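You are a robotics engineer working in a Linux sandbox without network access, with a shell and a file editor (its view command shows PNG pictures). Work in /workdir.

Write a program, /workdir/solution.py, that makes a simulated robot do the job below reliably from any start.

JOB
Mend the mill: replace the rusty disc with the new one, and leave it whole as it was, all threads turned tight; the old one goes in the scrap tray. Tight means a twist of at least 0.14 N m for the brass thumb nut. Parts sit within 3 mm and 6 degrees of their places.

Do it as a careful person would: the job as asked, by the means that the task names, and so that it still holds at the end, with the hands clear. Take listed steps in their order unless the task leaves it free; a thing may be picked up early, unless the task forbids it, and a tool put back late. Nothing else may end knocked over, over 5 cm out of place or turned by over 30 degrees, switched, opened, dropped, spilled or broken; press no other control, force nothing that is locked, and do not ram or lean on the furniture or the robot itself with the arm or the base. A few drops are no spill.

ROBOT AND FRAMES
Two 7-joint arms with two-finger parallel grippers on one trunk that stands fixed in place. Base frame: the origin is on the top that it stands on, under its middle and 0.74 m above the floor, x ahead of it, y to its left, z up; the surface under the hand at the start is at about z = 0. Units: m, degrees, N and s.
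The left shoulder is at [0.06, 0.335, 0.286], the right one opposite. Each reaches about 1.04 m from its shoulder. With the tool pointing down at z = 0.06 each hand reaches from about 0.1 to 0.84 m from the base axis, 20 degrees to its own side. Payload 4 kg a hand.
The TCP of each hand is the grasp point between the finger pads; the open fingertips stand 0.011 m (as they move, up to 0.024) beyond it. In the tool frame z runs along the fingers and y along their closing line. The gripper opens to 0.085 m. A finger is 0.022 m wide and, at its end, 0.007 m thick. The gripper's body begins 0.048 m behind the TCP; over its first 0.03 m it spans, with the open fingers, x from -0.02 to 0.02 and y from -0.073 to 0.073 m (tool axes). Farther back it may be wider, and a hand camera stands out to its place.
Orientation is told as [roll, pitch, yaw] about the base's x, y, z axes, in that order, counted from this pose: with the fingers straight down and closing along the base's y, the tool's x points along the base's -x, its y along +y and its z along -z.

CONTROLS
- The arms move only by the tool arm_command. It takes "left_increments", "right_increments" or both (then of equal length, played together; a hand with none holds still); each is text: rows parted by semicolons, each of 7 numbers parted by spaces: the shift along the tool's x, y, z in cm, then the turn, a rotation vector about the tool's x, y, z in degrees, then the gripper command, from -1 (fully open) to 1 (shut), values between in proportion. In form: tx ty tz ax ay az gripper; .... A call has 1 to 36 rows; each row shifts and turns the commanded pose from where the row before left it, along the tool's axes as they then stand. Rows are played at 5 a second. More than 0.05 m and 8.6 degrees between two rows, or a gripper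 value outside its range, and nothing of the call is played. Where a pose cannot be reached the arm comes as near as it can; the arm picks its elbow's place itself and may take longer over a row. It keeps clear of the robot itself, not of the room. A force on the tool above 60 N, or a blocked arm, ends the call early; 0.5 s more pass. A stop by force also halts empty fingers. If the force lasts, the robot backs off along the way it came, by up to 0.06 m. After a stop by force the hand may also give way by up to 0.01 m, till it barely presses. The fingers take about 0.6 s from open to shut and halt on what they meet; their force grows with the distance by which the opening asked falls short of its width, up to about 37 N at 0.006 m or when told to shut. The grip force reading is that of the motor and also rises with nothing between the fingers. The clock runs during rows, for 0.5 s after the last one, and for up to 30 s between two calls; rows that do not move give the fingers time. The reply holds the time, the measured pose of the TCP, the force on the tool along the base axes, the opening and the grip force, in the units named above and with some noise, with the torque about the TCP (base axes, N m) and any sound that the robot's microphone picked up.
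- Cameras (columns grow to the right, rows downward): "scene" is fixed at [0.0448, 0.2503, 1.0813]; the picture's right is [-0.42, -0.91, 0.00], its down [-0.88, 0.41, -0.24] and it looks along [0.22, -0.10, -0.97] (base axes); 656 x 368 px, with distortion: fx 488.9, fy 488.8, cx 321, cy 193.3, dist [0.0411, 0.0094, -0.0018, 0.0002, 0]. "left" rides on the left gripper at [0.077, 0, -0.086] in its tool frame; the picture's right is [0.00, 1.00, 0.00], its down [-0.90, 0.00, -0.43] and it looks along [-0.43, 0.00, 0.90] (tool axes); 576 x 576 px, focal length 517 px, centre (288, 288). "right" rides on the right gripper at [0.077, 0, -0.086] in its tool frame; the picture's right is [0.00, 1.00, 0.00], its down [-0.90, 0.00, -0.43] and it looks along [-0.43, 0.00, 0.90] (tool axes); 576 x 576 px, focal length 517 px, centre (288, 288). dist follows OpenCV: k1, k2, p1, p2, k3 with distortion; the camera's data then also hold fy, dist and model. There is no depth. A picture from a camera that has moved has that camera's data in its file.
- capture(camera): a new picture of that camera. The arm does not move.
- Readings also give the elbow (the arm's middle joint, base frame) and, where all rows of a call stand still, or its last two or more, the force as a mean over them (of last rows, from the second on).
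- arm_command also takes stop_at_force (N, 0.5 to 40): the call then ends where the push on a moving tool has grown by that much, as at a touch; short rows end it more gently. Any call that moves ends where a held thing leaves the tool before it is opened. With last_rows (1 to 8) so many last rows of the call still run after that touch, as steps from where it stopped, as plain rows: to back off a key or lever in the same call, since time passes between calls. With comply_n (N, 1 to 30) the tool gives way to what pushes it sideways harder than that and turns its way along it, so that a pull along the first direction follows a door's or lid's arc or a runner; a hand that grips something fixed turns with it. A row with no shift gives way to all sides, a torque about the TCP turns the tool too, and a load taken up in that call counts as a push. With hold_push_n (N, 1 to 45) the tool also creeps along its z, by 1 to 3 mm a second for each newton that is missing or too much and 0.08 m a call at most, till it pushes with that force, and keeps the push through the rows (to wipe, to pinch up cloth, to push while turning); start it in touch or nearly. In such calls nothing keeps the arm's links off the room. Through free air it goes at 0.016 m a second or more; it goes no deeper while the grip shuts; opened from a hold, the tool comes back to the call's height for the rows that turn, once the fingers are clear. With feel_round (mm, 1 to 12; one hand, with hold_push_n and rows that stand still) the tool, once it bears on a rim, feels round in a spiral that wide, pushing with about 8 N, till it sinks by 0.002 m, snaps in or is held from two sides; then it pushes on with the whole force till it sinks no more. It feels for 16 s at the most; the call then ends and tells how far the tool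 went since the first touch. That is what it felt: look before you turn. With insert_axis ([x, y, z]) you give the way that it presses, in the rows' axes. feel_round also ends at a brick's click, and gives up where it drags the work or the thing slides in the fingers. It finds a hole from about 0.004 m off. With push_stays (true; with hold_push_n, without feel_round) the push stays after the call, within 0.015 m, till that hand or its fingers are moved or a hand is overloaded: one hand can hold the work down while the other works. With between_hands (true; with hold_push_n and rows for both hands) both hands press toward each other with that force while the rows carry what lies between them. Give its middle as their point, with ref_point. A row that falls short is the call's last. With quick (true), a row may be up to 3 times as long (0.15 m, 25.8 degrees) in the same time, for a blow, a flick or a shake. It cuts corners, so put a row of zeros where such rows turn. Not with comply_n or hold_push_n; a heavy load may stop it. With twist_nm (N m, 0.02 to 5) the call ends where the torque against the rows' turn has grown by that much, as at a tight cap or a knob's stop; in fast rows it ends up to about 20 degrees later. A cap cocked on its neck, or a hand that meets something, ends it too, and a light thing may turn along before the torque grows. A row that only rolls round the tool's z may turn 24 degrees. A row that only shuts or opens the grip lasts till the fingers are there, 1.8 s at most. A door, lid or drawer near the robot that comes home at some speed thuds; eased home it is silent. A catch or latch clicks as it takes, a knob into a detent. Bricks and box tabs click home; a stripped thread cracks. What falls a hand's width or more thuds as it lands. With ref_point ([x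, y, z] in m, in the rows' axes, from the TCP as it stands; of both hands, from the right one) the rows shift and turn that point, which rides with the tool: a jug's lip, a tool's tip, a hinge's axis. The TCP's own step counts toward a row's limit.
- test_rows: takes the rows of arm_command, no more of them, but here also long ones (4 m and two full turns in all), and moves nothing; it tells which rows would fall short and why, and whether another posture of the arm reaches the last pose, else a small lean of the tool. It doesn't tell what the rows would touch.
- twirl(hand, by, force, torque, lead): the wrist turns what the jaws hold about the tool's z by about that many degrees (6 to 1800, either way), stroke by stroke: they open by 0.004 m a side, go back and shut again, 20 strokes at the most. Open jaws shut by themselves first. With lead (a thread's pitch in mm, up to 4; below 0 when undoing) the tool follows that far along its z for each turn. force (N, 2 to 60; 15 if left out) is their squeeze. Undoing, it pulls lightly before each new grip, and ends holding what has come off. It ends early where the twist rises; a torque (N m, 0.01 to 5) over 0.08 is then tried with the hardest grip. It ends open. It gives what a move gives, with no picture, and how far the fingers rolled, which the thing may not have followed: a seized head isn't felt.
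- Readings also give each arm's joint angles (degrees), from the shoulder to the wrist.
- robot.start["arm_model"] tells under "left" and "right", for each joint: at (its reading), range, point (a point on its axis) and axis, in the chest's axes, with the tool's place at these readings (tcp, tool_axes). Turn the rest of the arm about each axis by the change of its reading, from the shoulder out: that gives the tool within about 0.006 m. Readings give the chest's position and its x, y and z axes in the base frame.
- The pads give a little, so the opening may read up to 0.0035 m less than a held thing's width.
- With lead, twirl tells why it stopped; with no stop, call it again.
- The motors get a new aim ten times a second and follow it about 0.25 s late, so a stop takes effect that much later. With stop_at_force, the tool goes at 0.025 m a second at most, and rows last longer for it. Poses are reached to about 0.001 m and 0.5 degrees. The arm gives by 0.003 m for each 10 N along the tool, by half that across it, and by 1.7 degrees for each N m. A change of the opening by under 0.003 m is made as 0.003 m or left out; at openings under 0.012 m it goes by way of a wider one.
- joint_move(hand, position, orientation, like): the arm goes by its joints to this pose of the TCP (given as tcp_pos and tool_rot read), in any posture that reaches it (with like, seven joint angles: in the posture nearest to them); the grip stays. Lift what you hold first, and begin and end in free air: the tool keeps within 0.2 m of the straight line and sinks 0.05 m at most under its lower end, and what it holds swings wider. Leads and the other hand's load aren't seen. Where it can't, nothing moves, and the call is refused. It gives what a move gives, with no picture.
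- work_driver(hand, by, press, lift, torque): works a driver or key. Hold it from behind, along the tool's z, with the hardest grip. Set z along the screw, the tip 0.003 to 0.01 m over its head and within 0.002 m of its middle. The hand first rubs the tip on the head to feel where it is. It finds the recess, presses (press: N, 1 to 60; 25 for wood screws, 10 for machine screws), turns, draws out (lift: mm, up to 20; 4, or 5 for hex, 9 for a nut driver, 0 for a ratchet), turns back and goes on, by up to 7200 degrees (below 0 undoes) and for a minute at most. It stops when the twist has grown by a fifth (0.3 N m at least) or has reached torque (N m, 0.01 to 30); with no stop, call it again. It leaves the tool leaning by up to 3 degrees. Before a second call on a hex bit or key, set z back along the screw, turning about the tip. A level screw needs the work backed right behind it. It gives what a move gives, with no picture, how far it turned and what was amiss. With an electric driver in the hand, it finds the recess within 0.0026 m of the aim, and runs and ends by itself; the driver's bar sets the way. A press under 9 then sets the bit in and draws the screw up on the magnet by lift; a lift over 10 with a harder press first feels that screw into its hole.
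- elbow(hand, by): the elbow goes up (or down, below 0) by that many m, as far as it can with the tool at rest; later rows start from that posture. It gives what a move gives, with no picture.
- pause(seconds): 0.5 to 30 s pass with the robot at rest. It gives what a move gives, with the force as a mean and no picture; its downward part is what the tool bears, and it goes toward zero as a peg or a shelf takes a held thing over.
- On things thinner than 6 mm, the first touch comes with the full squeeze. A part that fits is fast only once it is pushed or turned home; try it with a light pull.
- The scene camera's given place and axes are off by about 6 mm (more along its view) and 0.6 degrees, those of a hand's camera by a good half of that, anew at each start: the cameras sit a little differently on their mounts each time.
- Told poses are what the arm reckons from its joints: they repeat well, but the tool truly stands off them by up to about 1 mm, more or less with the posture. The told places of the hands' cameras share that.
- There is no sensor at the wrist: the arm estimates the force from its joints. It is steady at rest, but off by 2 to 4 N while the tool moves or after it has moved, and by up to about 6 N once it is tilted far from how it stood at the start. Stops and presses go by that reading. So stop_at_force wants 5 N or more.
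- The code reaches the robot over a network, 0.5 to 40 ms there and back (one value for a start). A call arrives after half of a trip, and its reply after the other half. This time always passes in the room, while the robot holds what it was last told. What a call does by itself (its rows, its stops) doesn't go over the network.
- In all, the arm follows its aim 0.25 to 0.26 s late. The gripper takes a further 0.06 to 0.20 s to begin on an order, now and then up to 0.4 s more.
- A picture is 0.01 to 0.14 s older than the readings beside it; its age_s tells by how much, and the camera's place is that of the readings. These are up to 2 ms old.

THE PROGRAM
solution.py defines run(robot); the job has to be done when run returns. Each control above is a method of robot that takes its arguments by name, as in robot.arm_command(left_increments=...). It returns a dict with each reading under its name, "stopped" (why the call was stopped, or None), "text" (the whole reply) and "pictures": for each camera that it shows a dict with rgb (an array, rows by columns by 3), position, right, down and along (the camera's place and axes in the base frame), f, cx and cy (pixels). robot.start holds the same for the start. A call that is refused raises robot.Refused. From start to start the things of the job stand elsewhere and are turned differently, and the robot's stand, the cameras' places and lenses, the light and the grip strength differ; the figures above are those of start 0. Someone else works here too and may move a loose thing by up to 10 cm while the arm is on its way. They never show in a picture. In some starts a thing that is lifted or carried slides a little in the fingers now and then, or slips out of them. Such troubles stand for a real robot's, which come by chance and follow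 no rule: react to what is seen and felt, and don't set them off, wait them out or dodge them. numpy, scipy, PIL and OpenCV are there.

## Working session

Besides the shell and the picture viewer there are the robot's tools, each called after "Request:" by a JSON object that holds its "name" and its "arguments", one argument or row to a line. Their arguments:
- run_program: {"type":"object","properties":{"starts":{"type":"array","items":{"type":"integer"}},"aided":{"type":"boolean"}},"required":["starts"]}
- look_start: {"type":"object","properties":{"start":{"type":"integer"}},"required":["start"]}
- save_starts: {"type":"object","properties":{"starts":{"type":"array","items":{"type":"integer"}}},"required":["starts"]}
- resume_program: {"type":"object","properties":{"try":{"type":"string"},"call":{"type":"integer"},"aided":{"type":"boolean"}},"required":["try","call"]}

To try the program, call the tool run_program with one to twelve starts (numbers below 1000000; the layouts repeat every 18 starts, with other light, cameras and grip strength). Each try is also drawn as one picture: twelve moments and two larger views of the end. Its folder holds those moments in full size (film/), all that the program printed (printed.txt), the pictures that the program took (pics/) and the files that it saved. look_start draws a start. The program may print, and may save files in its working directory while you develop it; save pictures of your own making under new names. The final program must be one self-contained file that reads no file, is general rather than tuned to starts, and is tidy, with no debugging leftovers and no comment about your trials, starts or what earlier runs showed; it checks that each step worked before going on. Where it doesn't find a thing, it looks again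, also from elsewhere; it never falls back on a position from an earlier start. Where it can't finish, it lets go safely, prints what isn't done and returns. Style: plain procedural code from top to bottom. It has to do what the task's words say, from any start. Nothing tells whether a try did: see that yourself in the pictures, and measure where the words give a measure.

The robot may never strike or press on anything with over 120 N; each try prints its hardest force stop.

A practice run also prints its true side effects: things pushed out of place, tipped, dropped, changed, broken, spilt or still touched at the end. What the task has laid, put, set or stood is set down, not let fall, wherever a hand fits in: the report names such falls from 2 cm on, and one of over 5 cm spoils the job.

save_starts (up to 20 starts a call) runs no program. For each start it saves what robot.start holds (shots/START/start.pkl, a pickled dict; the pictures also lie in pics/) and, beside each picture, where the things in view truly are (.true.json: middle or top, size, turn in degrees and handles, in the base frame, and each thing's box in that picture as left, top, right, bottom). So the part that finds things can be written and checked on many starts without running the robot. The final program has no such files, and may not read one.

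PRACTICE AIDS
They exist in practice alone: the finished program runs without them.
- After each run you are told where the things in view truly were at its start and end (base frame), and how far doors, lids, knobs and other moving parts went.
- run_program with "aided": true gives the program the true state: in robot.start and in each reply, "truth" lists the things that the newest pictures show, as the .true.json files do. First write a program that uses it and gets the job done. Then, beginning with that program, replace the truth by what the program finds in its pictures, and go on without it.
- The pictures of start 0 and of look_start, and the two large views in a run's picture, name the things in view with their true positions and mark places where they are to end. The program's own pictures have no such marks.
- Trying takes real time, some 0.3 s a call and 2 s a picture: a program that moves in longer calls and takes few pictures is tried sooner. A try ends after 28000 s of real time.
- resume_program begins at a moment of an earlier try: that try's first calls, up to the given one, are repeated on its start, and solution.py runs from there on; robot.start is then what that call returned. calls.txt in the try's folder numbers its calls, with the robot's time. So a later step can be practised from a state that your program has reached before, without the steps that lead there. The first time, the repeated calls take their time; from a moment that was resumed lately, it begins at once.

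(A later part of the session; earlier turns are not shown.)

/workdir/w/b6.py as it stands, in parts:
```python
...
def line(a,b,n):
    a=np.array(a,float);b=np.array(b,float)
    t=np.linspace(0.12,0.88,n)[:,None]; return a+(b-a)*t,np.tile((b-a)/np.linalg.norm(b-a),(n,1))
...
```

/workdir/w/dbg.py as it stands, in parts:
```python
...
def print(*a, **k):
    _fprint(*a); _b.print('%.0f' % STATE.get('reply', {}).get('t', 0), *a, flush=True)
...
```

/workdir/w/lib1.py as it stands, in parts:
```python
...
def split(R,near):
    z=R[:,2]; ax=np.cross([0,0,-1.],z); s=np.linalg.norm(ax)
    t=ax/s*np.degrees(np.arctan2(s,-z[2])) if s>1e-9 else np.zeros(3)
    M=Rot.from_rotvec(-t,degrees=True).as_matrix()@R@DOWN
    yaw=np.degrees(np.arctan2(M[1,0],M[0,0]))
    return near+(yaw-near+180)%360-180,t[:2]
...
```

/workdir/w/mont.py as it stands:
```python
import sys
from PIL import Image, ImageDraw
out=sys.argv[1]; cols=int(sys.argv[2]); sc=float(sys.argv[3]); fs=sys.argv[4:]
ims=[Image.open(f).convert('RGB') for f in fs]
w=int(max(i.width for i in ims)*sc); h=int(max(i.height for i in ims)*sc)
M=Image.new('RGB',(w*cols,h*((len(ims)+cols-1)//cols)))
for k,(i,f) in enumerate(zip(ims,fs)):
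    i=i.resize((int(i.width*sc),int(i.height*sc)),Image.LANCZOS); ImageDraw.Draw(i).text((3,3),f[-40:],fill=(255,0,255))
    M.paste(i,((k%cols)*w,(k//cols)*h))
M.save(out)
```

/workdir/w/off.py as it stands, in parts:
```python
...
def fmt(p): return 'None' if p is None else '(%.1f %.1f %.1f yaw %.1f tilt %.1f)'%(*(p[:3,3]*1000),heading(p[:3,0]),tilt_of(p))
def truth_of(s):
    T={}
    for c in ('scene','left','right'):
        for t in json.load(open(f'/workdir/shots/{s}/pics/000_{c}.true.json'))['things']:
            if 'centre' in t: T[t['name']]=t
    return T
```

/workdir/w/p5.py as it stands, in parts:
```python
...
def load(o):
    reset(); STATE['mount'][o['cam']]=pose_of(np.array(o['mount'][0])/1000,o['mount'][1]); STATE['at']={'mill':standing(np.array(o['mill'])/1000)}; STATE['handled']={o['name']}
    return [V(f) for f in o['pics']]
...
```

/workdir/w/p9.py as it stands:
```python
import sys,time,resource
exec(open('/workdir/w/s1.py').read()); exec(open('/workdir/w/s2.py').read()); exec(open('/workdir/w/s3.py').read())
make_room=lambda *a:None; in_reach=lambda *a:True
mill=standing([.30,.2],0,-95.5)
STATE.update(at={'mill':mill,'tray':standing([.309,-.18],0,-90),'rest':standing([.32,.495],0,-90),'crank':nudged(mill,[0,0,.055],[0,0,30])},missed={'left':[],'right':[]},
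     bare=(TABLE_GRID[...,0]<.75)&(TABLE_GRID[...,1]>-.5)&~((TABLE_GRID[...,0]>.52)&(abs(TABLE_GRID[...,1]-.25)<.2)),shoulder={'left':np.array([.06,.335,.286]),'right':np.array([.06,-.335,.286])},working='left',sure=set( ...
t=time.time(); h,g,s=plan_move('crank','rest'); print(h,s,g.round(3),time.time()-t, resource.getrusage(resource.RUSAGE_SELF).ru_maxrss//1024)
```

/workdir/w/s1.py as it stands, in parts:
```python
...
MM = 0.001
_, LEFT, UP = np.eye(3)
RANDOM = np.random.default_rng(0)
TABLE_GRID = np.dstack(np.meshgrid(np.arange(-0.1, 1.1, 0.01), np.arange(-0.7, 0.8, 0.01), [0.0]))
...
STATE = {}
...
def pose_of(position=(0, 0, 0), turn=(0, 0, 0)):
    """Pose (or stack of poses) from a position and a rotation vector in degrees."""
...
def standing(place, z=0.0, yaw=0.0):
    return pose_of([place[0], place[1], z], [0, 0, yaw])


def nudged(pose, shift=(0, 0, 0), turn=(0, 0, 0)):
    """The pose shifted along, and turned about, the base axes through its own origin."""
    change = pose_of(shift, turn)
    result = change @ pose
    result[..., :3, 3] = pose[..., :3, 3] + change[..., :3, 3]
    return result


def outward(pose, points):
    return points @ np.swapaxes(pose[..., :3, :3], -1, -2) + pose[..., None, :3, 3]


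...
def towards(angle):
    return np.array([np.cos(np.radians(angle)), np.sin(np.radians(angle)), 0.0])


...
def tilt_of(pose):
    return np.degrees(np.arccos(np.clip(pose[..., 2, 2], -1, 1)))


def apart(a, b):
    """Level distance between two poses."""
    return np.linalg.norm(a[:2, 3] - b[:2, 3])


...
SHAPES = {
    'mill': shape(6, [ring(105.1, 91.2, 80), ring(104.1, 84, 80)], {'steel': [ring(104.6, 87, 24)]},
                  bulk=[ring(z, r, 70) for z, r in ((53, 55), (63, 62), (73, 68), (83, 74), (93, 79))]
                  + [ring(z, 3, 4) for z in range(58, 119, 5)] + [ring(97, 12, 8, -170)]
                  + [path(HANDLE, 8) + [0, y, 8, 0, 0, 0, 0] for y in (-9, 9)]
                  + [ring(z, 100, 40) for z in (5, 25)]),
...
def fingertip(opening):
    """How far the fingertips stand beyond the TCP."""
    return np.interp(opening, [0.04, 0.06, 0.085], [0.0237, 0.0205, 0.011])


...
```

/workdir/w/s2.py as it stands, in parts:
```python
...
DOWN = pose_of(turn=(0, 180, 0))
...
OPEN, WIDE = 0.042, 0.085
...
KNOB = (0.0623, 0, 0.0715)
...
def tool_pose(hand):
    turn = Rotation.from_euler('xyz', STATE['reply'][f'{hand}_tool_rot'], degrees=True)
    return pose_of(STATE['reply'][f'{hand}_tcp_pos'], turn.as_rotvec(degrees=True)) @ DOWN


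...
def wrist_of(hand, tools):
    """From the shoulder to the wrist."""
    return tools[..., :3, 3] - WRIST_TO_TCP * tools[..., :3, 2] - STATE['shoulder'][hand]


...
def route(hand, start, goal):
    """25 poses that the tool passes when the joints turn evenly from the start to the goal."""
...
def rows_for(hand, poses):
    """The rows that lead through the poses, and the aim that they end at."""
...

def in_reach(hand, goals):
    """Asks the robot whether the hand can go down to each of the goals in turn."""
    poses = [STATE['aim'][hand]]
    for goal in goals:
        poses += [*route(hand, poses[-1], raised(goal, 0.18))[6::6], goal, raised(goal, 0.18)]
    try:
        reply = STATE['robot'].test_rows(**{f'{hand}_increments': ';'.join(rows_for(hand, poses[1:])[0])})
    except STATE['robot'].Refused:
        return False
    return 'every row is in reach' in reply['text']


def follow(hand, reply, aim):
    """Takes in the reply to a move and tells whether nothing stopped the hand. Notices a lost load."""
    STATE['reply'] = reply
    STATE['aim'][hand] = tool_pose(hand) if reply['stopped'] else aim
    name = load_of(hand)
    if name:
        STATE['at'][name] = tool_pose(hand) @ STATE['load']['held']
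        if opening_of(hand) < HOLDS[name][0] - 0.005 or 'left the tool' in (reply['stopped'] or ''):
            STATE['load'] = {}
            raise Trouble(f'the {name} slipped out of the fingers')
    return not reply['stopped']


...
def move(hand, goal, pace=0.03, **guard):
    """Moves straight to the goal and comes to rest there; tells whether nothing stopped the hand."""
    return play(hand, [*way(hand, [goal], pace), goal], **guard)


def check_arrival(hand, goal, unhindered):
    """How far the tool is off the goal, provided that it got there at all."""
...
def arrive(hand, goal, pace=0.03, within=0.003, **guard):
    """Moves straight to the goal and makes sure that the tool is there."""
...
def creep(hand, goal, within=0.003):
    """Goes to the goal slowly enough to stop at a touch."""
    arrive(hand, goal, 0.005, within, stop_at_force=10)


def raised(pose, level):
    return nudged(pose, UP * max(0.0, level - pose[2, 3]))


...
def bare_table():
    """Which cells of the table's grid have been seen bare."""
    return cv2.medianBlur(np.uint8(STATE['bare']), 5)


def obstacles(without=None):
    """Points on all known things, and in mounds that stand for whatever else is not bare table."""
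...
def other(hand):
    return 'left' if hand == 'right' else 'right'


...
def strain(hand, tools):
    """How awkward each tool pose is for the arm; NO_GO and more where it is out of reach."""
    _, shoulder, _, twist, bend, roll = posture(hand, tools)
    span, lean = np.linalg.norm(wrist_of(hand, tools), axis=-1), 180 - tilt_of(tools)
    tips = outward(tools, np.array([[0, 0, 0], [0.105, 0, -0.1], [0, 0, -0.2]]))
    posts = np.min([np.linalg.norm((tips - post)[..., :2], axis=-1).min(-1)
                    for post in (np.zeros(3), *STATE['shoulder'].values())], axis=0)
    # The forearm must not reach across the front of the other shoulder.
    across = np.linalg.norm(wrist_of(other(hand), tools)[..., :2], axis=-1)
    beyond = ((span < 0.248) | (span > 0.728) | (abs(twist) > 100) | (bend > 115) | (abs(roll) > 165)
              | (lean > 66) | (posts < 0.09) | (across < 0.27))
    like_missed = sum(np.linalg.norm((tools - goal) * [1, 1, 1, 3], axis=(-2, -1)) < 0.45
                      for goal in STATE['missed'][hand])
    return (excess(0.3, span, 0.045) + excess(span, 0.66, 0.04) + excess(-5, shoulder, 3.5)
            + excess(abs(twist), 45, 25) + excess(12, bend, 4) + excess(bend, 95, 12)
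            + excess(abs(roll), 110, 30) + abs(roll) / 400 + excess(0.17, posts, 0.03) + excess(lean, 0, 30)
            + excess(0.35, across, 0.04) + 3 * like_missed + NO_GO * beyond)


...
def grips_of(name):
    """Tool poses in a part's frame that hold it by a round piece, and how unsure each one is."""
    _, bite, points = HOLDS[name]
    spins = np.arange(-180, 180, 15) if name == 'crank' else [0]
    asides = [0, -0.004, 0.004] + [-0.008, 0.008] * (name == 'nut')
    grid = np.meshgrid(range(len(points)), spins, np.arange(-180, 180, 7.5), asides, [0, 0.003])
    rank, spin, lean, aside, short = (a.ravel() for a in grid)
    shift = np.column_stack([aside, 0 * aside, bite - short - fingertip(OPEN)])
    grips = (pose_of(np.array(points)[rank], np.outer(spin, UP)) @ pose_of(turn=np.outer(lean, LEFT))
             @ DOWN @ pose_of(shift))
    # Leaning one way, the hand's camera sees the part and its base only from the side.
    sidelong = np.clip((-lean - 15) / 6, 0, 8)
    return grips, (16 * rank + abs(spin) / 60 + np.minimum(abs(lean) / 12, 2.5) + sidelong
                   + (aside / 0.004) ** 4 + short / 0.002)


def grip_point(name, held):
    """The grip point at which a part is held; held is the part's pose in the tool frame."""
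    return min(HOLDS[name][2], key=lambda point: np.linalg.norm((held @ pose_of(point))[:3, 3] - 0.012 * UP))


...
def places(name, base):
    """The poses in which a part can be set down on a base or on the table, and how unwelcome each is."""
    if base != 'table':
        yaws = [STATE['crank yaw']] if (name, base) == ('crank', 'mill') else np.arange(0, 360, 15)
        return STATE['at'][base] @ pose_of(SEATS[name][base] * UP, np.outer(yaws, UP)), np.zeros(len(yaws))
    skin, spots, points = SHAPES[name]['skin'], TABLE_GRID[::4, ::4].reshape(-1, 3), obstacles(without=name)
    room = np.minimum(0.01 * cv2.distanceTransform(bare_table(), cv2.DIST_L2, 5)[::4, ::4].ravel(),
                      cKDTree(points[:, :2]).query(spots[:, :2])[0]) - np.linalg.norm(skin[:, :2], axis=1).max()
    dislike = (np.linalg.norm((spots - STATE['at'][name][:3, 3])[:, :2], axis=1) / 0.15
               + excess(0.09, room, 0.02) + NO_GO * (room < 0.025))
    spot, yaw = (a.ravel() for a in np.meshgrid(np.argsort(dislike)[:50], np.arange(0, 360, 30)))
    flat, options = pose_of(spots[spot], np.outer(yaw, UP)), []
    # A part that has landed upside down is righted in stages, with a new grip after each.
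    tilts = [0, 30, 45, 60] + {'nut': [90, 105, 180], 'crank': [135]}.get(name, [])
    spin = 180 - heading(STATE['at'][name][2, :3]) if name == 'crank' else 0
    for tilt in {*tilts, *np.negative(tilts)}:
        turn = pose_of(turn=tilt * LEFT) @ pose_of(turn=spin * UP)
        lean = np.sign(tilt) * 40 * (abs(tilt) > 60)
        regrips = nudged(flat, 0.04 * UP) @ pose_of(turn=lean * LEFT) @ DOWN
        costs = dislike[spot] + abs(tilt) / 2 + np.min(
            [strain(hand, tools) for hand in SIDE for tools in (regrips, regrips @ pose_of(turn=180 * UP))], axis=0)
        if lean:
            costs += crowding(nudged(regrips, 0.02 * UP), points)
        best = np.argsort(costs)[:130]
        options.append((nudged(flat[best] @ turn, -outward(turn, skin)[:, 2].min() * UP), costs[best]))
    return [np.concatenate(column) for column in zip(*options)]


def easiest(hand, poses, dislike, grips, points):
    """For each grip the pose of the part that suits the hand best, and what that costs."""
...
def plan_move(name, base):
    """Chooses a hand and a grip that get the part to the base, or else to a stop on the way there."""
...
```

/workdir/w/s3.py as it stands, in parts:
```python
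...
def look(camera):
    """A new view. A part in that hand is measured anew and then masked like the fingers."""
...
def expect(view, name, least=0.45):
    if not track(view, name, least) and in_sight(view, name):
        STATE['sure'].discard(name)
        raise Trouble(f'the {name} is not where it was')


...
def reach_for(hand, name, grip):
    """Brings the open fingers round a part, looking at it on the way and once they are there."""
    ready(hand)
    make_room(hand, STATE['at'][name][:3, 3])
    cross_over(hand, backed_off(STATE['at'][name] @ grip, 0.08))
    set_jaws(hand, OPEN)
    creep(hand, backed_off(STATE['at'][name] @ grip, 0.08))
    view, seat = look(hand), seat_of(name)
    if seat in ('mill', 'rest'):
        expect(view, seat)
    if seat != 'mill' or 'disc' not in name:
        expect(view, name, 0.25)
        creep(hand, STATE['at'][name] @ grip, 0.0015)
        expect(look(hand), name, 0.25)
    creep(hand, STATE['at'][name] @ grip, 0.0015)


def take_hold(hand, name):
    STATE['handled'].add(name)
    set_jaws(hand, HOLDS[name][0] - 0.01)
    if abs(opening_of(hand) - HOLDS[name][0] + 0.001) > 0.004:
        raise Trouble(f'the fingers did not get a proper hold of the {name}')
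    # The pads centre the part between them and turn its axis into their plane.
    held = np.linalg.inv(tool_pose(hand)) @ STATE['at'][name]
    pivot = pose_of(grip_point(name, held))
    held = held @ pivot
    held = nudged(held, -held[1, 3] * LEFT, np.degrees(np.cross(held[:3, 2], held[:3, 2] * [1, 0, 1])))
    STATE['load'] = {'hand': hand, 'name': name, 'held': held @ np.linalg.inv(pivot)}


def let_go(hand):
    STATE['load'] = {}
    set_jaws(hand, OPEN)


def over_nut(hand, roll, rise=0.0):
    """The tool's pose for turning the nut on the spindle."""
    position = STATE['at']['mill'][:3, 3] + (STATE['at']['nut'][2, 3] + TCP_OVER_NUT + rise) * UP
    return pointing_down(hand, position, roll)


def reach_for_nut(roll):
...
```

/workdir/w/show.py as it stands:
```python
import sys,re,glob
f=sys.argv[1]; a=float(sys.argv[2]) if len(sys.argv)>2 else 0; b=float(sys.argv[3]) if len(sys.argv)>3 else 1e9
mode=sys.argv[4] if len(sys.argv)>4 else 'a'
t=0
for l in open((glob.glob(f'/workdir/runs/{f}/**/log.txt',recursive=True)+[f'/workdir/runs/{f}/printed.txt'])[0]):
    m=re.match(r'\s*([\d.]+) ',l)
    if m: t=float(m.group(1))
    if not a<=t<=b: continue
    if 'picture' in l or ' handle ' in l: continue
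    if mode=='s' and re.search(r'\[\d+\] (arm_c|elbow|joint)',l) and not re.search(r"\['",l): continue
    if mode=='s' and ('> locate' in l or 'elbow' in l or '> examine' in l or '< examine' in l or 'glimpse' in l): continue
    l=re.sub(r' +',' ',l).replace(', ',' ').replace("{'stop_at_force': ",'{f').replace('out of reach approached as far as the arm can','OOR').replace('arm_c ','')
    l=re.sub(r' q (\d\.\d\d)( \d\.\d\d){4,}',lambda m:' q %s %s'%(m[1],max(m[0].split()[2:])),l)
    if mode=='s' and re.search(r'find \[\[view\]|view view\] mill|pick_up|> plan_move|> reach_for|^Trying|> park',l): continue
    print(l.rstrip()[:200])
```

```bash
cd /workdir; python3 w/show.py 038_start2 950 1100 a | cut -c1-200 | head -50; cat w/pic.py
```

```text
 951.8 [347] joint l 1 [305.8 163.6 181.8] [0.0 0.6 142.2] F [1.1 -6.6 2.9] w 0.018 q [33 8 0 123 0 47 4] e [113 301 701]
PROVOKED new disc>mill hover (306.5 163.3 132.1 y142.2 t0.3)
 953.7 [348] l 1 [305.3 164.1 182.1] [0.0 0.6 142.2] F [1.2 -1.2 0.9] w 0.022 q [33 8 0 123 0 47 4] e [113 301 701]
 954.6 [349] l 1 [305.3 164.1 182.0] [0.0 0.6 142.2] F [1.1 -1.1 0.8] w 0.008 q [33 8 0 123 0 47 4] e [113 301 701]
 954.6 > recover [new disc the new disc slipped out of the fingers]
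Trying again: the new disc slipped out of the fingers.
 955.7 [350] l 1 [305.3 164.1 182.0] [0.0 0.5 142.2] F [1.2 -1.0 0.8] w 0.042 q [33 8 0 123 0 47 4] e [113 301 701]
 now new disc TRUE c(278 215 25) y-64.0 t0 z[0.0 0.05] mill (306.5 164.5 0.0 y-112.7 t0.0)
 955.7 > locate [mill]
 955.7 > examine [mill (306.5 164.5 0.0 y-112.7 t0.0)]
 955.7 > examine_mill [left [0.306 0.165 0. ]]
 956.9 [352] l 1 [305.3 164.1 182.0] [0.0 0.5 142.2] F [1.2 -0.9 0.9] w 0.0848 q [33 8 0 123 0 47 4] e [113 301 701]
 959.4 [353] l 10 {f10} [305.7 165.0 224.2] [0.0 0.6 142.3] F [0.7 -1.2 2.1] w 0.0852 q [33 4 0 119 0 56 4] e [87 318 705]
 965.4 [354] joint l 1 [306.2 164.5 340.2] [-0.2 -0.1 36.1] F [1.1 -0.2 1.5] w 0.0848 q [30 -1 -3 102 0 79 110] e [50 341 705]
 971.7 [356] joint l 1 [306.7 164.6 340.0] [-0.2 0.2 145.7] F [1.8 -1.1 2.1] w 0.0848 q [27 -1 -6 102 0 79 0] e [50 341 705]
 978.0 [358] joint l 1 [306.7 165.0 339.7] [0.1 0.0 -104.0] F [1.4 -1.2 0.5] w 0.0848 q [24 -1 -8 101 0 79 -109] e [51 339 706]
 978.0 - find [[view view view] mill [0.306 0.165 0. ] 0.15] = [(414.6 312.0 -7.2 y0.0 t0.0) 0.138] TRUE c(371 280 52) y-109.0 t41 z[-0.099 0.204]
 978.0 < examine_mill = [None 0]
 978.0 < examine = [None 0]
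 978.0 > glimpses [[view] mill 0.35]
 978.0 - find [[view] mill [0.5 0.05] 0.6] = [(633.2 107.2 2.1 y0.0 t0.0) 0.369] TRUE c(371 280 52) y-109.0 t41 z[-0.099 0.204] 1.6s
 978.0 < glimpses = [] 1.6s
 982.3 [361] joint l 1 [340.3 300.2 359.8] [-0.3 -0.1 -75.7] F [1.8 -0.9 0.7] w 0.0848 q [10 -4 4 100 0 83 -110] e [31 341 706]
 988.6 [363] joint l 1 [339.8 299.9 359.6] [0.0 0.1 174.4] F [0.4 0.1 1.7] w 0.0848 q [8 -4 2 101 0 83 0] e [28 340 705]
 994.9 [365] joint l 1 [339.9 300.2 359.9] [0.2 0.1 64.4] F [2.1 -0.1 1.7] w 0.0848 q [5 -4 0 100 0 83 109] e [30 338 706]
 994.9 > glimpses [[view view view] mill 0.35]
 994.9 - find [[view] mill [0.5 0.05] 0.6] = [(358.0 235.8 -3.4 y0.0 t0.0) 0.15] TRUE c(371 280 52) y-109.0 t41 z[-0.099 0.204]
 994.9 - find [[view] mill [0.5 0.05] 0.6] = [(359.0 255.6 -3.8 y0.0 t0.0) 0.221] TRUE c(371 280 52) y-109.0 t41 z[-0.099 0.204]
 994.9 - find [[view] mill [0.5 0.05] 0.6] = [(354.1 232.3 -0.4 y0.0 t0.0) 0.174] TRUE c(371 280 52) y-109.0 t41 z[-0.099 0.204]
 994.9 < glimpses = []
 994.9 > park [left [ 0.34 -0.12 0. ]]
1002.6 [367] joint l 1 [364.6 328.0 380.2] [0.0 0.1 -180.0] F [1.3 0.0 1.3] w 0.0848 q [0 -1 0 94 0 86 0] e [49 335 706]
1008.9 [368] joint r 1 [339.6 -119.6 359.8] [-0.2 0.0 -32.0] F [1.2 -0.1 0.7] w 0.0852 q [32 5 -5 91 0 83 110] e [96 -312 705]
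1015.1 [370] joint r 1 [339.8 -120.1 359.5] [0.0 -0.1 -142.0] F [0.4 0.0 1.5] w 0.0852 q [36 5 0 91 0 83 1] e [93 -312 705]
1021.4 [372] joint r 1 [340.2 -120.4 359.7] [0.2 0.0 107.9] F [-0.3 0.7 0.1] w 0.0852 q [41 5 5 91 0 83 -108] e [91 -309 704]
1021.4 > glimpses [[view view view] mill 0.35]
1021.4 - find [[view] mill [0.5 0.05] 0.6] = [(588.6 -37.3 -3.0 y0.0 t0.0) 0.375] TRUE c(371 280 52) y-109.0 t41 z[-0.099 0.204]
1021.4 - find [[view] mill [0.5 0.05] 0.6] = [(12.5 -310.9 -0.2 y0.0 t0.0) 0.17] TRUE c(371 280 52) y-109.0 t41 z[-0.099 0.204]
1021.4 - find [[view] mill [0.5 0.05] 0.6] = [(349.5 161.9 0.4 y0.0 t0.0) 0.226] TRUE c(371 280 52) y-109.0 t41 z[-0.099 0.204]
1021.4 < glimpses = [(588.6 -37.3 -3.0 y0.0 t0.0)]
1021.4 > examine [mill (588.6 -37.3 -3.0 y0.0 t0.0)]
1021.4 > examine_mill [right [ 0.589 -0.037 -0.003]]
1025.2 [374] joint r 1 [562.8 -51.7 338.4] [-4.6 -1.7 99.6] F [-0.8 -0.6 1.5] w 0.0852 q [29 33 1 54 -1 87 -108] e [265 -218 636]
1031.5 [376] joint r 1 [562.6 -52.2 338.6] [-0.2 4.9 -150.5] F [0.6 -0.1 1.0] w 0.0852 q [27 33 -1 54 0 87 0] e [270 -225 635]
1037.7 [378] joint r 1 [562.7 -51.8 338.5] [4.9 -1.8 -40.8] F [0.9 0.4 0.0] w 0.0852 q [27 33 -2 54 1 86 109] e [268 -226 636]
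1037.7 - find [[view view view] mill [ 0.589 -0.037 -0.003] 0.15] = [(652.5 -46.0 -5.1 y0.0 t0.0) 0.159] TRUE c(371 280 52) y-109.0 t41 z[-0.099 0.204]
1037.7 < examine_mill = [None 0]
1037.7 < examine = [None 0]
1040.0 [380] joint r 1 [550.2 -100.4 360.6] [0.2 0.0 -44.3] F [1.3 1.2 1.1] w 0.0852 q [23 32 -2 51 1 95 110] e [270 -242 640]
1046.2 [382] joint r 1 [549.9 -100.0 360.1] [-0.2 -0.2 -154.1] F [-0.7 0.4 0.7] w 0.0852 q [25 33 1 51 -1 95 1] e [268 -235 639]
import sys,re,glob
# pic.py RUN t : file of the picture taken at time t
def pic(run,t):
    fs=sorted(f for f in glob.glob(f'/workdir/runs/{run}/pics/*.png') if not f.split('/')[-1].startswith('000'))
    ts=[float(l.split()[0]) for l in open((glob.glob(f'/workdir/runs/{run}/**/log.txt',recursive=True)+[f'/workdir/runs/{run}/printed.txt'])[0]) if re.search(r'\] picture',l)]
    assert len(fs)==len(ts),(len(fs),len(ts))
    return [f for f,x in zip(fs,ts) if abs(x-t)<0.06]
if __name__=='__main__' and len(sys.argv)>2 and 'pic.py' in sys.argv[0]:
    for t in sys.argv[2:]: print(*pic(sys.argv[1],float(t)))
```

View /workdir/runs/038_start2/film.png

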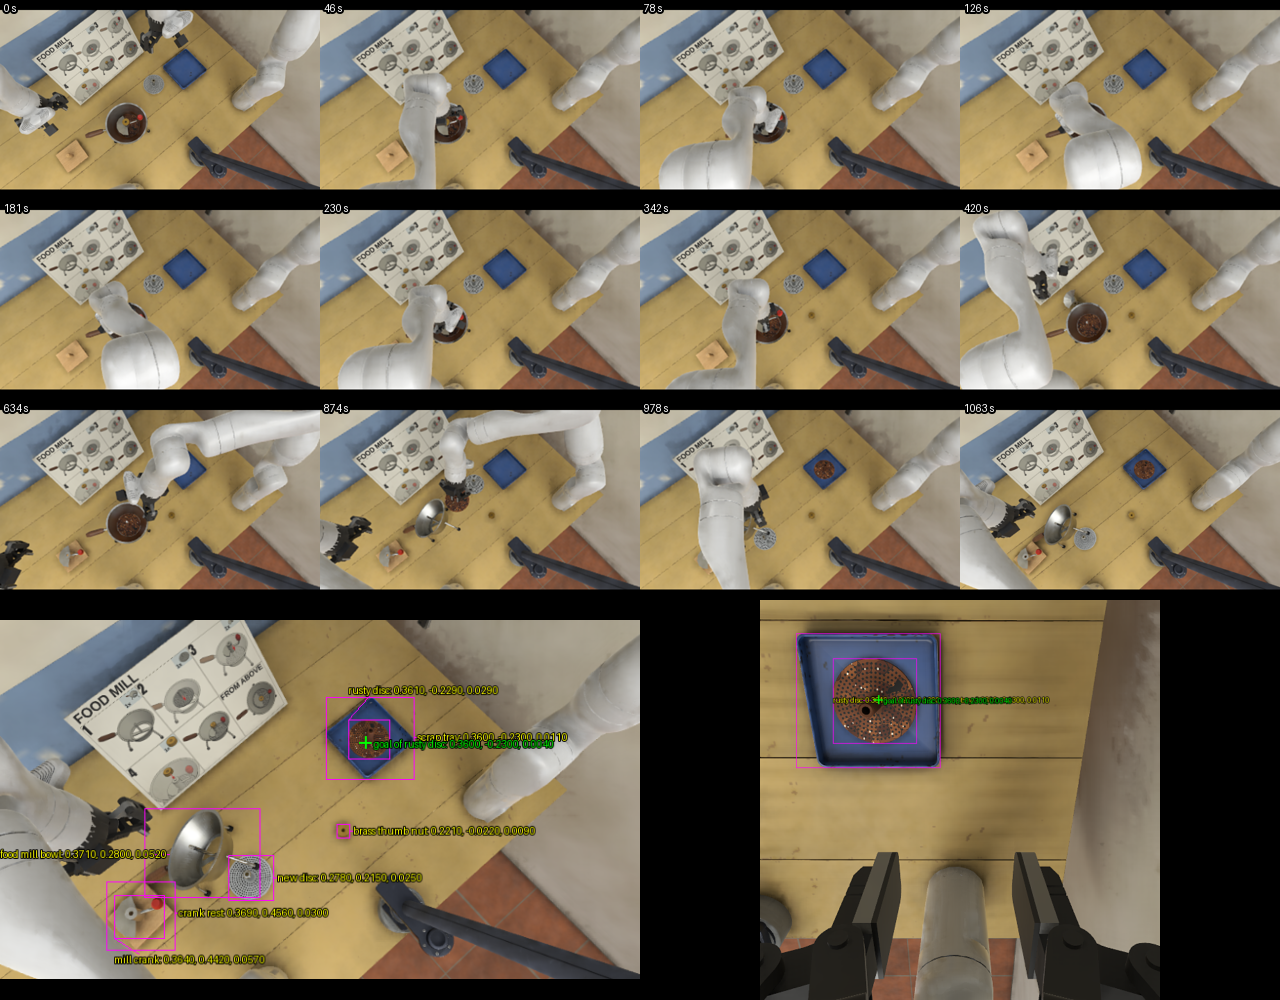

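```bash
cd /workdir; cat w/bare.py | head -40; cat w/bare2.py | head -30; python3 w/show.py 038_start6 388 480 a | grep -c . ; grep -n "picture" runs/038_start6/log.txt | awk '$2>440 && $2<480' ; python3 w/mont.py /tmp/m.png 3 0.7 $(python3 w/pic.py 038_start6 $(grep "picture" runs/038_start6/log.txt | awk '$1>450 && $1<480 {print $1}'))
```

```text
import sys,re,pickle; sys.argv,A=sys.argv[:1],sys.argv[1:]
exec(open('/workdir/w/p5.py').read())
out={}
for run in A:
    d='/workdir/runs/'+run; fs=sorted(f for f in glob.glob(d+'/pics/*.png') if not f.split('/')[-1].startswith('000'))
    L=open(d+'/log.txt').read(); ts=[float(l.split()[0]) for l in L.split('\n') if '] picture' in l]
    reset(); bare=np.zeros(TABLE_GRID.shape[:2],bool); snaps=[]
    for f,t in zip(fs,ts):
        if t>200 and not snaps: snaps.append(bare.copy())
        if t>900: break
        v=V(f); px=project(v,TABLE_GRID); tint=sample(cv2.blur(v['tint'],(5,5)),px)
        bare|=(abs(tint)<0.1).all(-1)&(sample(v['free'],px)>0.9)
    out[run]=snaps+[bare]
pickle.dump(out,open('/tmp/bare.pkl','wb'))
import sys,re,pickle; sys.argv,A=sys.argv[:1],sys.argv[1:]
exec(open('/workdir/w/p5.py').read())
B=pickle.load(open('/tmp/bare.pkl','rb')); ims=[]
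for run,snaps in B.items():
    s=int(run.split('start')[1])%18; T=truth_of(s); col=[]
    def P(n,z=0): return standing(T[n]['centre'],z,T[n]['yaw'])
    STATE['at']={'mill':standing(T['brass thumb nut']['centre'],0,T['food mill bowl']['yaw'])}
    for a,n in (('tray','scrap tray'),('new disc','new disc'),('rest','crank rest')):
        if n in T: STATE['at'][a]=P(n)
    for b in snaps:
        STATE['bare']=b; pts=obstacles(); S=3
        im=cv2.resize(np.dstack([np.uint8(bare_table())*k for k in (40,110,130)]),None,fx=S,fy=S,interpolation=0)
        px=lambda p:(int((p[0]+0.105)*100*S),int((p[1]+0.705)*100*S))
        for p in pts[np.argsort(pts[:,2])]:
            cv2.circle(im,px(p),2,[int(c) for c in cv2.applyColorMap(np.uint8([[p[2]/0.28*255]]),cv2.COLORMAP_JET)[0,0]],-1)
        c=outward(P('leaflet'),np.array([[a*.21,b*.0965,0] for a,b in((1,1),(1,-1),(-1,-1),(-1,1))]))
        cv2.polylines(im,[np.int32([px(p) for p in c])],True,(255,255,255),1)
        col.append(np.ascontiguousarray(im[::-1]))
    cv2.putText(col[0],run,(5,15),0,0.5,(255,255,255)); ims.append(np.vstack(col))
cv2.imwrite('/tmp/m.png',cv2.resize(np.hstack(ims),None,fx=0.8,fy=0.8,interpolation=cv2.INTER_AREA))
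34
271: 463.3       [165] picture left
273: 469.6       [167] picture left
275: 475.9       [169] picture left
```

View /tmp/m.png

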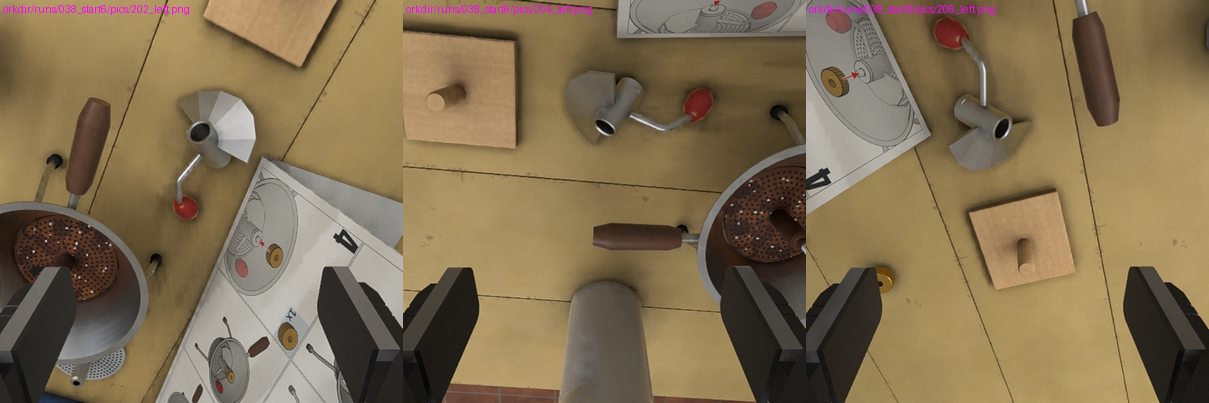

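```bash
cd /workdir; python3 - <<'E'
s=open('w/s1.py').read()
s=s.replace("_, LEFT, UP = np.eye(3)","AHEAD, LEFT, UP = np.eye(3)")
open('w/s1.py','w').write(s)
s=open('w/s2.py').read()
old=s[s.index("    grid = np.meshgrid(range(len(points)), spins"):s.index("    # Leaning one way, the hand's camera")]
new='''    grid = np.array(np.meshgrid(range(len(points)), spins, [0, -25, 25, -45, 45], np.arange(-180, 180, 7.5),
                                asides, [0, 0.003])).reshape(6, -1)
    # Only the knob is round enough to be taken askew.
    rank, spin, skew, lean, aside, short = grid[:, (grid[2] == 0) | ((grid[0] == 2) & (grid[4] == 0))]
    shift = np.column_stack([aside, 0 * aside, bite - short - fingertip(OPEN)])
    grips = (pose_of(np.array(points)[np.int32(rank)], np.outer(spin, UP)) @ pose_of(turn=np.outer(skew, AHEAD))
             @ pose_of(turn=np.outer(lean, LEFT)) @ DOWN @ pose_of(shift))
'''
s=s.replace(old,new)
s=s.replace("+ (aside / 0.004) ** 4 + short / 0.002)","+ (aside / 0.004) ** 4 + short / 0.002 + (skew / 25) ** 2)")
# reach check and refused swings
old=s[s.index("def in_reach"):s.index("def follow")]
new='''def playable(hand, poses):
    """Asks the robot whether the hand can pass through the poses."""
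    try:
        reply = STATE['robot'].test_rows(**{f'{hand}_increments': ';'.join(rows_for(hand, poses)[0])})
    except STATE['robot'].Refused:
        return False
    return 'every row is in reach' in reply['text']


def in_reach(hand, goals):
    """Whether the hand can go down to each of the goals in turn."""
    poses = [STATE['aim'][hand]]
    for goal in goals:
        poses += [*route(hand, poses[-1], raised(goal, 0.18))[6::6], goal, raised(goal, 0.18)]
    return playable(hand, poses[1:])


'''
s=s.replace(old,new)
s=s.replace('''    except STATE['robot'].Refused:
        arrive(hand, goal)
    else:
        check_arrival(hand, goal, follow(hand, reply, goal))
''','''    except STATE['robot'].Refused:
        check_arrival(hand, goal, playable(hand, [goal]) and move(hand, goal))
    else:
        check_arrival(hand, goal, follow(hand, reply, goal))
''')
s=s.replace('''    # The forearm must not reach across the front of the other shoulder.
    across = np.linalg.norm(wrist_of(other(hand), tools)[..., :2], axis=-1)
''','''    # The wrist must keep away from the other shoulder and from the hand that is parked in front of it.
    offset = wrist_of(other(hand), tools)[..., :2]
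    across = np.minimum(np.linalg.norm(offset, axis=-1), np.linalg.norm(offset - [0.3, 0], axis=-1) + 0.08)
''')
open('w/s2.py','w').write(s)
s=open('w/s3.py').read()
s=s.replace('''        creep(hand, STATE['at'][name] @ grip, 0.0015)
        expect(look(hand), name, 0.25)
    creep(hand, STATE['at'][name] @ grip, 0.0015)
''','''        creep(hand, STATE['at'][name] @ grip, 0.0015)
        if seat:
            expect(look(hand), name, 0.25)
    creep(hand, STATE['at'][name] @ grip, 0.0015)
''')
s=s.replace('''    # The pads centre the part between them and turn its axis into their plane.
    held = np.linalg.inv(tool_pose(hand)) @ STATE['at'][name]
    pivot = pose_of(grip_point(name, held))
    held = held @ pivot
    held = nudged(held, -held[1, 3] * LEFT, np.degrees(np.cross(held[:3, 2], held[:3, 2] * [1, 0, 1])))
    STATE['load'] = {'hand': hand, 'name': name, 'held': held @ np.linalg.inv(pivot)}
''','''    # The pads centre the part between them and turn its axis into their plane.
    held = np.linalg.inv(tool_pose(hand)) @ STATE['at'][name]
    point = grip_point(name, held)
    held = held @ pose_of(point)
    turn = np.degrees(np.cross(held[:3, 2], held[:3, 2] * [1, 0, 1])) * (point != KNOB)
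    held = nudged(held, -held[1, 3] * LEFT, turn) @ pose_of(np.negative(point))
    STATE['load'] = {'hand': hand, 'name': name, 'held': held}


def pull_clear(hand, name):
    """Draws a part out from under the mill's bowl or handle, where lifting it would tip the mill over."""
    part, mill = (outward(STATE['at'][thing], SHAPES[thing]['skin']) for thing in (name, 'mill'))
    if part[:, 2].min() < 0.02:
        roof = cKDTree(mill[mill[:, 2] > 0.05, :2])
        shifts = (length * towards(angle) for length in np.arange(0, 0.5, 0.01) for angle in range(0, 360, 15))
        shift = next(shift for shift in shifts if roof.query((part + shift)[:, :2])[0].min() > 0.012)
        if shift.any():
            creep(hand, nudged(STATE['aim'][hand], shift + 0.004 * UP))
''')
s=s.replace('''    take_hold(hand, name)
    return stop
''','''    take_hold(hand, name)
    pull_clear(hand, name)
    return stop
''')
open('w/s3.py','w').write(s)
E
python3 w/p9.py; cat w/p5.py | head -30
```

```text
left rest [[-0.866  0.5    0.    -0.   ]
 [ 0.5    0.866 -0.     0.   ]
 [-0.     0.    -1.     0.055]
 [ 0.     0.     0.     1.   ]] 2.771743059158325 121
exec(open('/workdir/w/off.py').read())
_o,_t=opening_of,tool_pose
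exec(open('/workdir/w/s2.py').read()); exec(open('/workdir/w/s3.py').read())
opening_of,tool_pose=_o,_t
import pickle
CASES=pickle.load(open('/workdir/w/cases.pkl','rb'))
CEN={'crank':[.0125,0,.043],'nut':[0,0,.009]}
def load(o):
    reset(); STATE['mount'][o['cam']]=pose_of(np.array(o['mount'][0])/1000,o['mount'][1]); STATE['at']={'mill':standing(np.array(o['mill'])/1000)}; STATE['handled']={o['name']}
    return [V(f) for f in o['pics']]
def err(o,p):
    if p is None: return 999,999
    e=np.linalg.norm(outward(p,np.array([CEN.get(o['name'],[0,0,.025])]))[0]*1000-o['c'])
    return e,max(abs(tilt_of(p)-o['tilt']),abs(wrapped(heading(p[:3,0])-o['yaw'])) if o['name']=='crank' else 0)
def bench(sel):
    for i,o in enumerate(CASES):
        if not sel(i,o): continue
        vs=load(o); t0=time.time(); p,q=find(vs,o['name'],np.array(o['spot'])/1000,0.15); e=err(o,p)
        print(i,o['run'][14:],o['t'],o['name'],'z%d t%d'%(o['c'][2],o['tilt']),'was %.2f now %.2f'%(o['q'],q),'err %.1f mm %.0f deg'%e,'%.0fs'%(time.time()-t0),'' if e[0]<(4.5 if o['tilt']>140 else 3.2) and e[1]<3 else 'BAD',flush=True)
if __name__=='__main__' and len(sys.argv)>1: bench(lambda i,o:sys.argv[1] in o['name'] or str(i) in sys.argv[1:])
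```

```bash
cd /workdir; ls runs | grep -E "^03[56]"; time python3 w/bare.py $(ls runs | grep -E "^035"); cat w/off.py | head -30
```

```text
035_start101
035_start202
035_start22
035_start303
035_start404
035_start505
035_start606
035_start707
035_start808
035_start909
036_start1111
036_start1212
036_start404
036_start808
"""offline harness"""
import sys,json,glob,time,os
sys.path.insert(0,'/workdir/w'); import vis
exec(open('/workdir/w/s1.py').read())
CUR={}
def opening_of(h): return CUR['w']
def tool_pose(h): return CUR['tool']
def reset():
    STATE['table tint']={}; STATE['mount']={c:np.eye(4) for c in ('scene','left','right')}
reset()
def V(f,w=0.085):
    c=vis.load(f); cam=f.replace('.png','').split('_')[-1]
    if cam!='scene':
        A=np.column_stack([c['right'],c['down'],c['along']]); M=np.array([[0,1,0],[-0.903,0,-0.4296],[-0.4296,0,0.903]]).T
        T=np.eye(4); T[:3,:3]=Rotation.from_matrix(A@M.T).as_matrix(); T[:3,3]=c['position']-T[:3,:3]@[0.077,0,-0.086]
        CUR.update(w=w,tool=T)
    v=make_view(cam,c); v['name']=f; v['tool']=CUR.get('tool'); return v
def overlay(v,things,mask=True):
    im=np.clip(v['image'],0,255).astype(np.uint8).copy()
    if mask: im[v['free']<0.5,2]=np.maximum(im[v['free']<0.5,2],110)
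    for name,pose in things:
        if pose is None: continue
        _,px,n,shown,_=(a[0] for a in outline(v,name,pose[None])); o,f=edge_offsets(v,px,n,1.5)
        for u,g in zip(px[shown],(f&(abs(o)<0.9))[shown]): cv2.circle(im,(int(round(u[0])),int(round(u[1]))),1,(0,255,0) if g else (255,0,255),-1)
    return im
def fmt(p): return 'None' if p is None else '(%.1f %.1f %.1f yaw %.1f tilt %.1f)'%(*(p[:3,3]*1000),heading(p[:3,0]),tilt_of(p))
def truth_of(s):
    T={}
    for c in ('scene','left','right'):
        for t in json.load(open(f'/workdir/shots/{s}/pics/000_{c}.true.json'))['things']:
real	0m27.980s
user	0m24.300s
sys	0m0.783s
```

```bash
cd /workdir; cat > w/p10.py <<'E'
# p10.py NAME BASE N SEED : staged planning on random landings in real layouts
import sys,pickle; sys.argv,A=sys.argv[:1],sys.argv[1:]
exec(open('/workdir/w/p5.py').read())
make_room=lambda *a:None; in_reach=lambda *a:True
B=pickle.load(open('/tmp/bare.pkl','rb'))
name,base,N,seed=A[0],A[1],int(A[2]),int(A[3]); only=[int(a) for a in A[4:]]
com=np.array({'crank':[0.002,0,0.028],'nut':[0,0,.0105]}.get(name,[0,0,.008])); SK=SHAPES[name]['skin']
def settle(P,rng):
    h=lambda R:-((SK-com)@R[...,2,:].T).min(0)
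    R=P[:3,:3]
    for s in [2.0]*150+[0.4]*40:
        t=rng.normal(0,s,(24,3))*[1,1,0]; t[0]=0; C=Rotation.from_rotvec(t,degrees=True).as_matrix()@R; R=C[h(C).argmin()]
    Q=np.eye(4); Q[:3,:3]=R; Q[:3,3]=outward(P,com[None])[0]-R@com; Q[2,3]-=outward(Q,SK)[:,2].min(); return Q
def world(run):
    T=truth_of(int(run.split('start')[1])%18)
    STATE['at']={'mill':standing(T['brass thumb nut']['centre'],0,T['food mill bowl']['yaw'])}
    for a,n in (('tray','scrap tray'),('new disc','new disc'),('rest','crank rest')):
        if n in T: STATE['at'][a]=standing(T[n]['centre'],0,T[n]['yaw'])
    STATE.update(bare=B[run][-1],missed={'left':[],'right':[]},shoulder={'left':np.array([.06,.335,.286]),'right':np.array([.06,-.335,.286])},working='left',sure=set(STATE['at']),load={}); STATE['crank yaw']=0
    return len(STATE['at'])==4
ok=0;n=0
for k in range(N):
    if only and k not in only: continue
    rng=np.random.default_rng(1000*seed+k)
    while True:
        run=list(B)[rng.integers(len(B))]
        if not world(run): continue
        m=STATE['at']['mill'][:3,3]; e=STATE['at'][{'crank':'rest','old disc':'tray'}.get(name,'new disc')][:3,3]
        P=pose_of(m+(e-m)*rng.uniform(0.2,0.8)+rng.normal(0,0.07,3)*[1,1,0],Rotation.random(random_state=rng).as_rotvec(degrees=True)); P=settle(P,rng)
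        if tilt_of(P)<3: continue
        pts=outward(P,SK); obs=obstacles(without=name)
        cell=np.int32(100*(pts[:,:2]-TABLE_GRID[0,0,:2]).clip(0,1.1))
        if bare_table()[cell[:,1],cell[:,0]].mean()>.6 and cKDTree(obs).query(pts)[0].min()>0.004 and apart(P,STATE['at']['mill'])>0.1: break
    STATE['at'][name]=P; line='%d %s at %s:'%(k,run[9:],fmt(P)); t0=time.time(); res='LOOP'
    for stage in range(6):
        try: h,g,stop=plan_move(name,base)
        except Trouble: res='NONE'; break
        T=STATE['at'][name]@g; e,c=easiest(h,*places(name,stop),g[None],obstacles(without=name))
        line+=' [%s %s z%d lean%d>%d %s t%d'%(h[0],'K' if grip_point(name,np.linalg.inv(g))==KNOB else '',grip_point(name,np.linalg.inv(g))[2]*1000,180-tilt_of(T),180-tilt_of(e[0]@g),stop,tilt_of(e[0]))
        if stop!='table': res='ok'; line+=']'; break
        STATE['at'][name]=settle(e[0],rng); line+='~%d]'%tilt_of(STATE['at'][name])
    n+=1; ok+=res=='ok'; print(line.replace('.0 ',' '),res,'%.0fs'%(time.time()-t0),flush=True)
import resource; print(ok,'of',n,'MB',resource.getrusage(resource.RUSAGE_SELF).ru_maxrss//1024)
E
(timeout 560 python3 w/p10.py crank rest 30 1 > /tmp/c.txt 2>&1 &  timeout 560 python3 w/p10.py "old disc" tray 25 1 > /tmp/d.txt 2>&1; wait); cat /tmp/c.txt /tmp/d.txt | cut -c1-230
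```

```text
0 303 at (194.1 238.6 41.8 yaw 157.2 tilt 127.7): [l K z71 lean42>62 table t29~0] [l  z42 lean0>0 rest t0] ok 6s
1 606 at (438.8 339.6 9.8 yaw -145.8 tilt 55.3): [l  z42 lean28>37 rest t0] ok 3s
2 101 at (229.7 474.4 41.8 yaw 112 tilt 127.7): [l K z71 lean29>60 table t45~0] [l  z42 lean0>0 rest t0] ok 5s
3 404 at (270.1 321.4 9.8 yaw -142.2 tilt 55.3): [l  z42 lean46>37 rest t0] ok 2s
4 101 at (237.2 416.8 46.1 yaw 151.7 tilt 135.7): [l  z26 lean40>54 table t45~0] [l  z42 lean0>0 rest t0] ok 10s
5 101 at (156.5 481.2 41.8 yaw -155.4 tilt 127.7): [l K z71 lean31>25 table t135~127] [l K z71 lean38>60 table t29~0] [l  z42 lean0>0 rest t0] ok 8s
6 101 at (353.6 398.2 8.8 yaw -49.9 tilt 48.1): [l  z42 lean26>22 rest t0] ok 3s
7 101 at (228.1 487.2 41.8 yaw -121 tilt 127.7): [l K z71 lean11>60 table t59~0] [l  z42 lean0>0 rest t0] ok 6s
8 303 at (517 533.1 47.3 yaw -62.5 tilt 138.3): [l  z26 lean33>58 table t59~55] [l  z42 lean45>15 rest t0] ok 8s
9 606 at (408 267 41.8 yaw -159.5 tilt 127.7): NONE 3s
10 404 at (455.8 236.2 41.8 yaw -149.2 tilt 127.7): [l K z71 lean15>52 table t59~0] [l  z42 lean0>0 rest t0] ok 7s
11 606 at (412.4 279.7 9.8 yaw 74.3 tilt 55.3): [l  z42 lean14>45 rest t0] ok 3s
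12 303 at (253.5 431 8.8 yaw -122.3 tilt 48.1): [l  z42 lean20>29 rest t0] ok 3s
13 707 at (216.3 346.8 46.1 yaw 43.4 tilt 135.7): [l K z71 lean25>65 table t45~0] [l  z42 lean7>7 rest t0] ok 9s
14 404 at (347.6 302.7 41.8 yaw -58.3 tilt 127.7): [l K z71 lean19>65 table t45~0] [l  z42 lean0>0 rest t0] ok 6s
15 909 at (165.5 270.3 41.8 yaw -141 tilt 127.7): [l K z71 lean38>60 table t29~0] [l  z42 lean0>0 rest t0] ok 5s
16 606 at (193.6 382.9 9.8 yaw -108.9 tilt 55.3): [l  z42 lean49>52 rest t0] ok 2s
17 909 at (265.6 410.6 41.8 yaw 135.9 tilt 127.7): [l K z71 lean22>15 table t135~127] [l K z71 lean38>60 table t29~0] [l  z42 lean0>0 rest t0] ok 8s
18 404 at (391.9 325 8.8 yaw 174.3 tilt 48.1): [l  z42 lean12>52 rest t0] ok 3s
19 303 at (283.9 401 44.9 yaw 50.3 tilt 133.3): [l  z42 lean14>60 table t59~0] [l  z42 lean0>0 rest t0] ok 11s
20 303 at (155.4 232.5 8.8 yaw -92 tilt 48.1): [l  z42 lean50>7 rest t0] ok 3s
21 303 at (467 143.2 47.3 yaw 83.8 tilt 138.3): [l K z71 lean17>65 table t59~55] [l  z42 lean14>45 rest t0] ok 7s
22 101 at (396.1 469 41.8 yaw -97.7 tilt 127.7): [l K z71 lean8>60 table t59~0] [l  z42 lean0>0 rest t0] ok 5s
23 101 at (302 357.4 9.8 yaw 135.6 tilt 55.3): [l  z42 lean50>7 rest t0] ok 2s
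24 303 at (527.7 330.5 8.8 yaw 102.5 tilt 48.1): [l  z42 lean26>22 rest t0] ok 3s
25 707 at (237.3 337.1 9.8 yaw 32.6 tilt 55.3): [l  z42 lean32>22 rest t0] ok 3s
26 707 at (296.7 306.4 41.8 yaw -38.1 tilt 127.7): [l K z71 lean4>63 table t59~0] [l  z42 lean7>7 rest t0] ok 6s
27 606 at (261.6 317.2 8.8 yaw 152.7 tilt 48.1): [l  z42 lean43>57 table t29~48] [l  z42 lean48>0 rest t0] ok 6s
28 303 at (363.6 366.6 41.8 yaw -133 tilt 127.7): NONE 3s
29 909 at (445.7 397.7 9.8 yaw -0.1 tilt 55.3): [l  z42 lean45>15 rest t0] ok 4s
28 of 30 MB 151
0 101 at (221.7 -25.5 40.3 yaw 24.6 tilt 132.8): [l  z24 lean42>44 table t45~0] [l  z40 lean7>7 tray t0] ok 1s
1 707 at (423.1 -38 40.3 yaw -6.2 tilt 132.8): NONE 1s
2 101 at (213 2.8 40.3 yaw 86.1 tilt 132.8): NONE 1s
3 909 at (372.7 -17.4 40.3 yaw 38.3 tilt 132.8): NONE 1s
4 101 at (207.8 86.3 40.3 yaw -114.4 tilt 132.8): [r  z24 lean43>44 table t45~0] [r  z40 lean7>7 tray t0] ok 1s
5 101 at (145.4 324.2 40.3 yaw -174.3 tilt 132.8): NONE 0s
6 606 at (239.4 -160.1 40.3 yaw -9 tilt 132.8): [r  z24 lean42>59 table t29~0] [r  z40 lean0>0 tray t0] ok 2s
7 606 at (429.7 32 40.3 yaw -163.2 tilt 132.8): NONE 1s
8 303 at (516.7 60.4 40.3 yaw -56.2 tilt 132.8): [l  z24 lean51>52 table t29~0] [r  z40 lean0>0 tray t0] ok 2s
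9 606 at (419.4 121.2 40.3 yaw -136.4 tilt 132.8): [r  z24 lean58>52 table t29~0] [r  z40 lean0>0 tray t0] ok 2s
10 404 at (445.8 32.6 40.3 yaw -160.5 tilt 132.8): NONE 0s
11 404 at (470.8 -96 40.3 yaw 32 tilt 132.8): [l  z24 lean42>44 table t45~0] [r  z40 lean0>0 tray t0] ok 2s
12 404 at (266.1 12.7 40.3 yaw -58.5 tilt 132.8): NONE 1s
13 404 at (318.1 62 40.3 yaw 131.9 tilt 132.8): NONE 1s
14 707 at (207.5 10.9 40.3 yaw -127.9 tilt 132.8): NONE 1s
15 909 at (162.9 24.3 40.3 yaw -137.7 tilt 132.8): NONE 0s
16 707 at (182.3 18.1 40.3 yaw -29.5 tilt 132.8): NONE 0s
17 606 at (365.5 -101.3 40.3 yaw 123.7 tilt 132.8): NONE 1s
18 707 at (384 167.6 40.3 yaw 55.3 tilt 132.8): NONE 1s
19 909 at (332.8 33.6 40.3 yaw 48.3 tilt 132.8): NONE 1s
20 303 at (279.5 27 40.3 yaw -122.7 tilt 132.8): [l  z24 lean42>44 table t45~0] [r  z40 lean0>0 tray t0] ok 2s
21 909 at (323.8 15.3 40.3 yaw -11 tilt 132.8): NONE 1s
22 606 at (393 22.1 40.3 yaw 144.8 tilt 132.8): NONE 1s
23 909 at (395.4 19.4 40.3 yaw -132.4 tilt 132.8): NONE 1s
24 303 at (458.5 77.3 40.3 yaw -87.4 tilt 132.8): [l  z24 lean44>44 table t45~0] [r  z40 lean0>0 tray t0] ok 2s
8 of 25 MB 132
```

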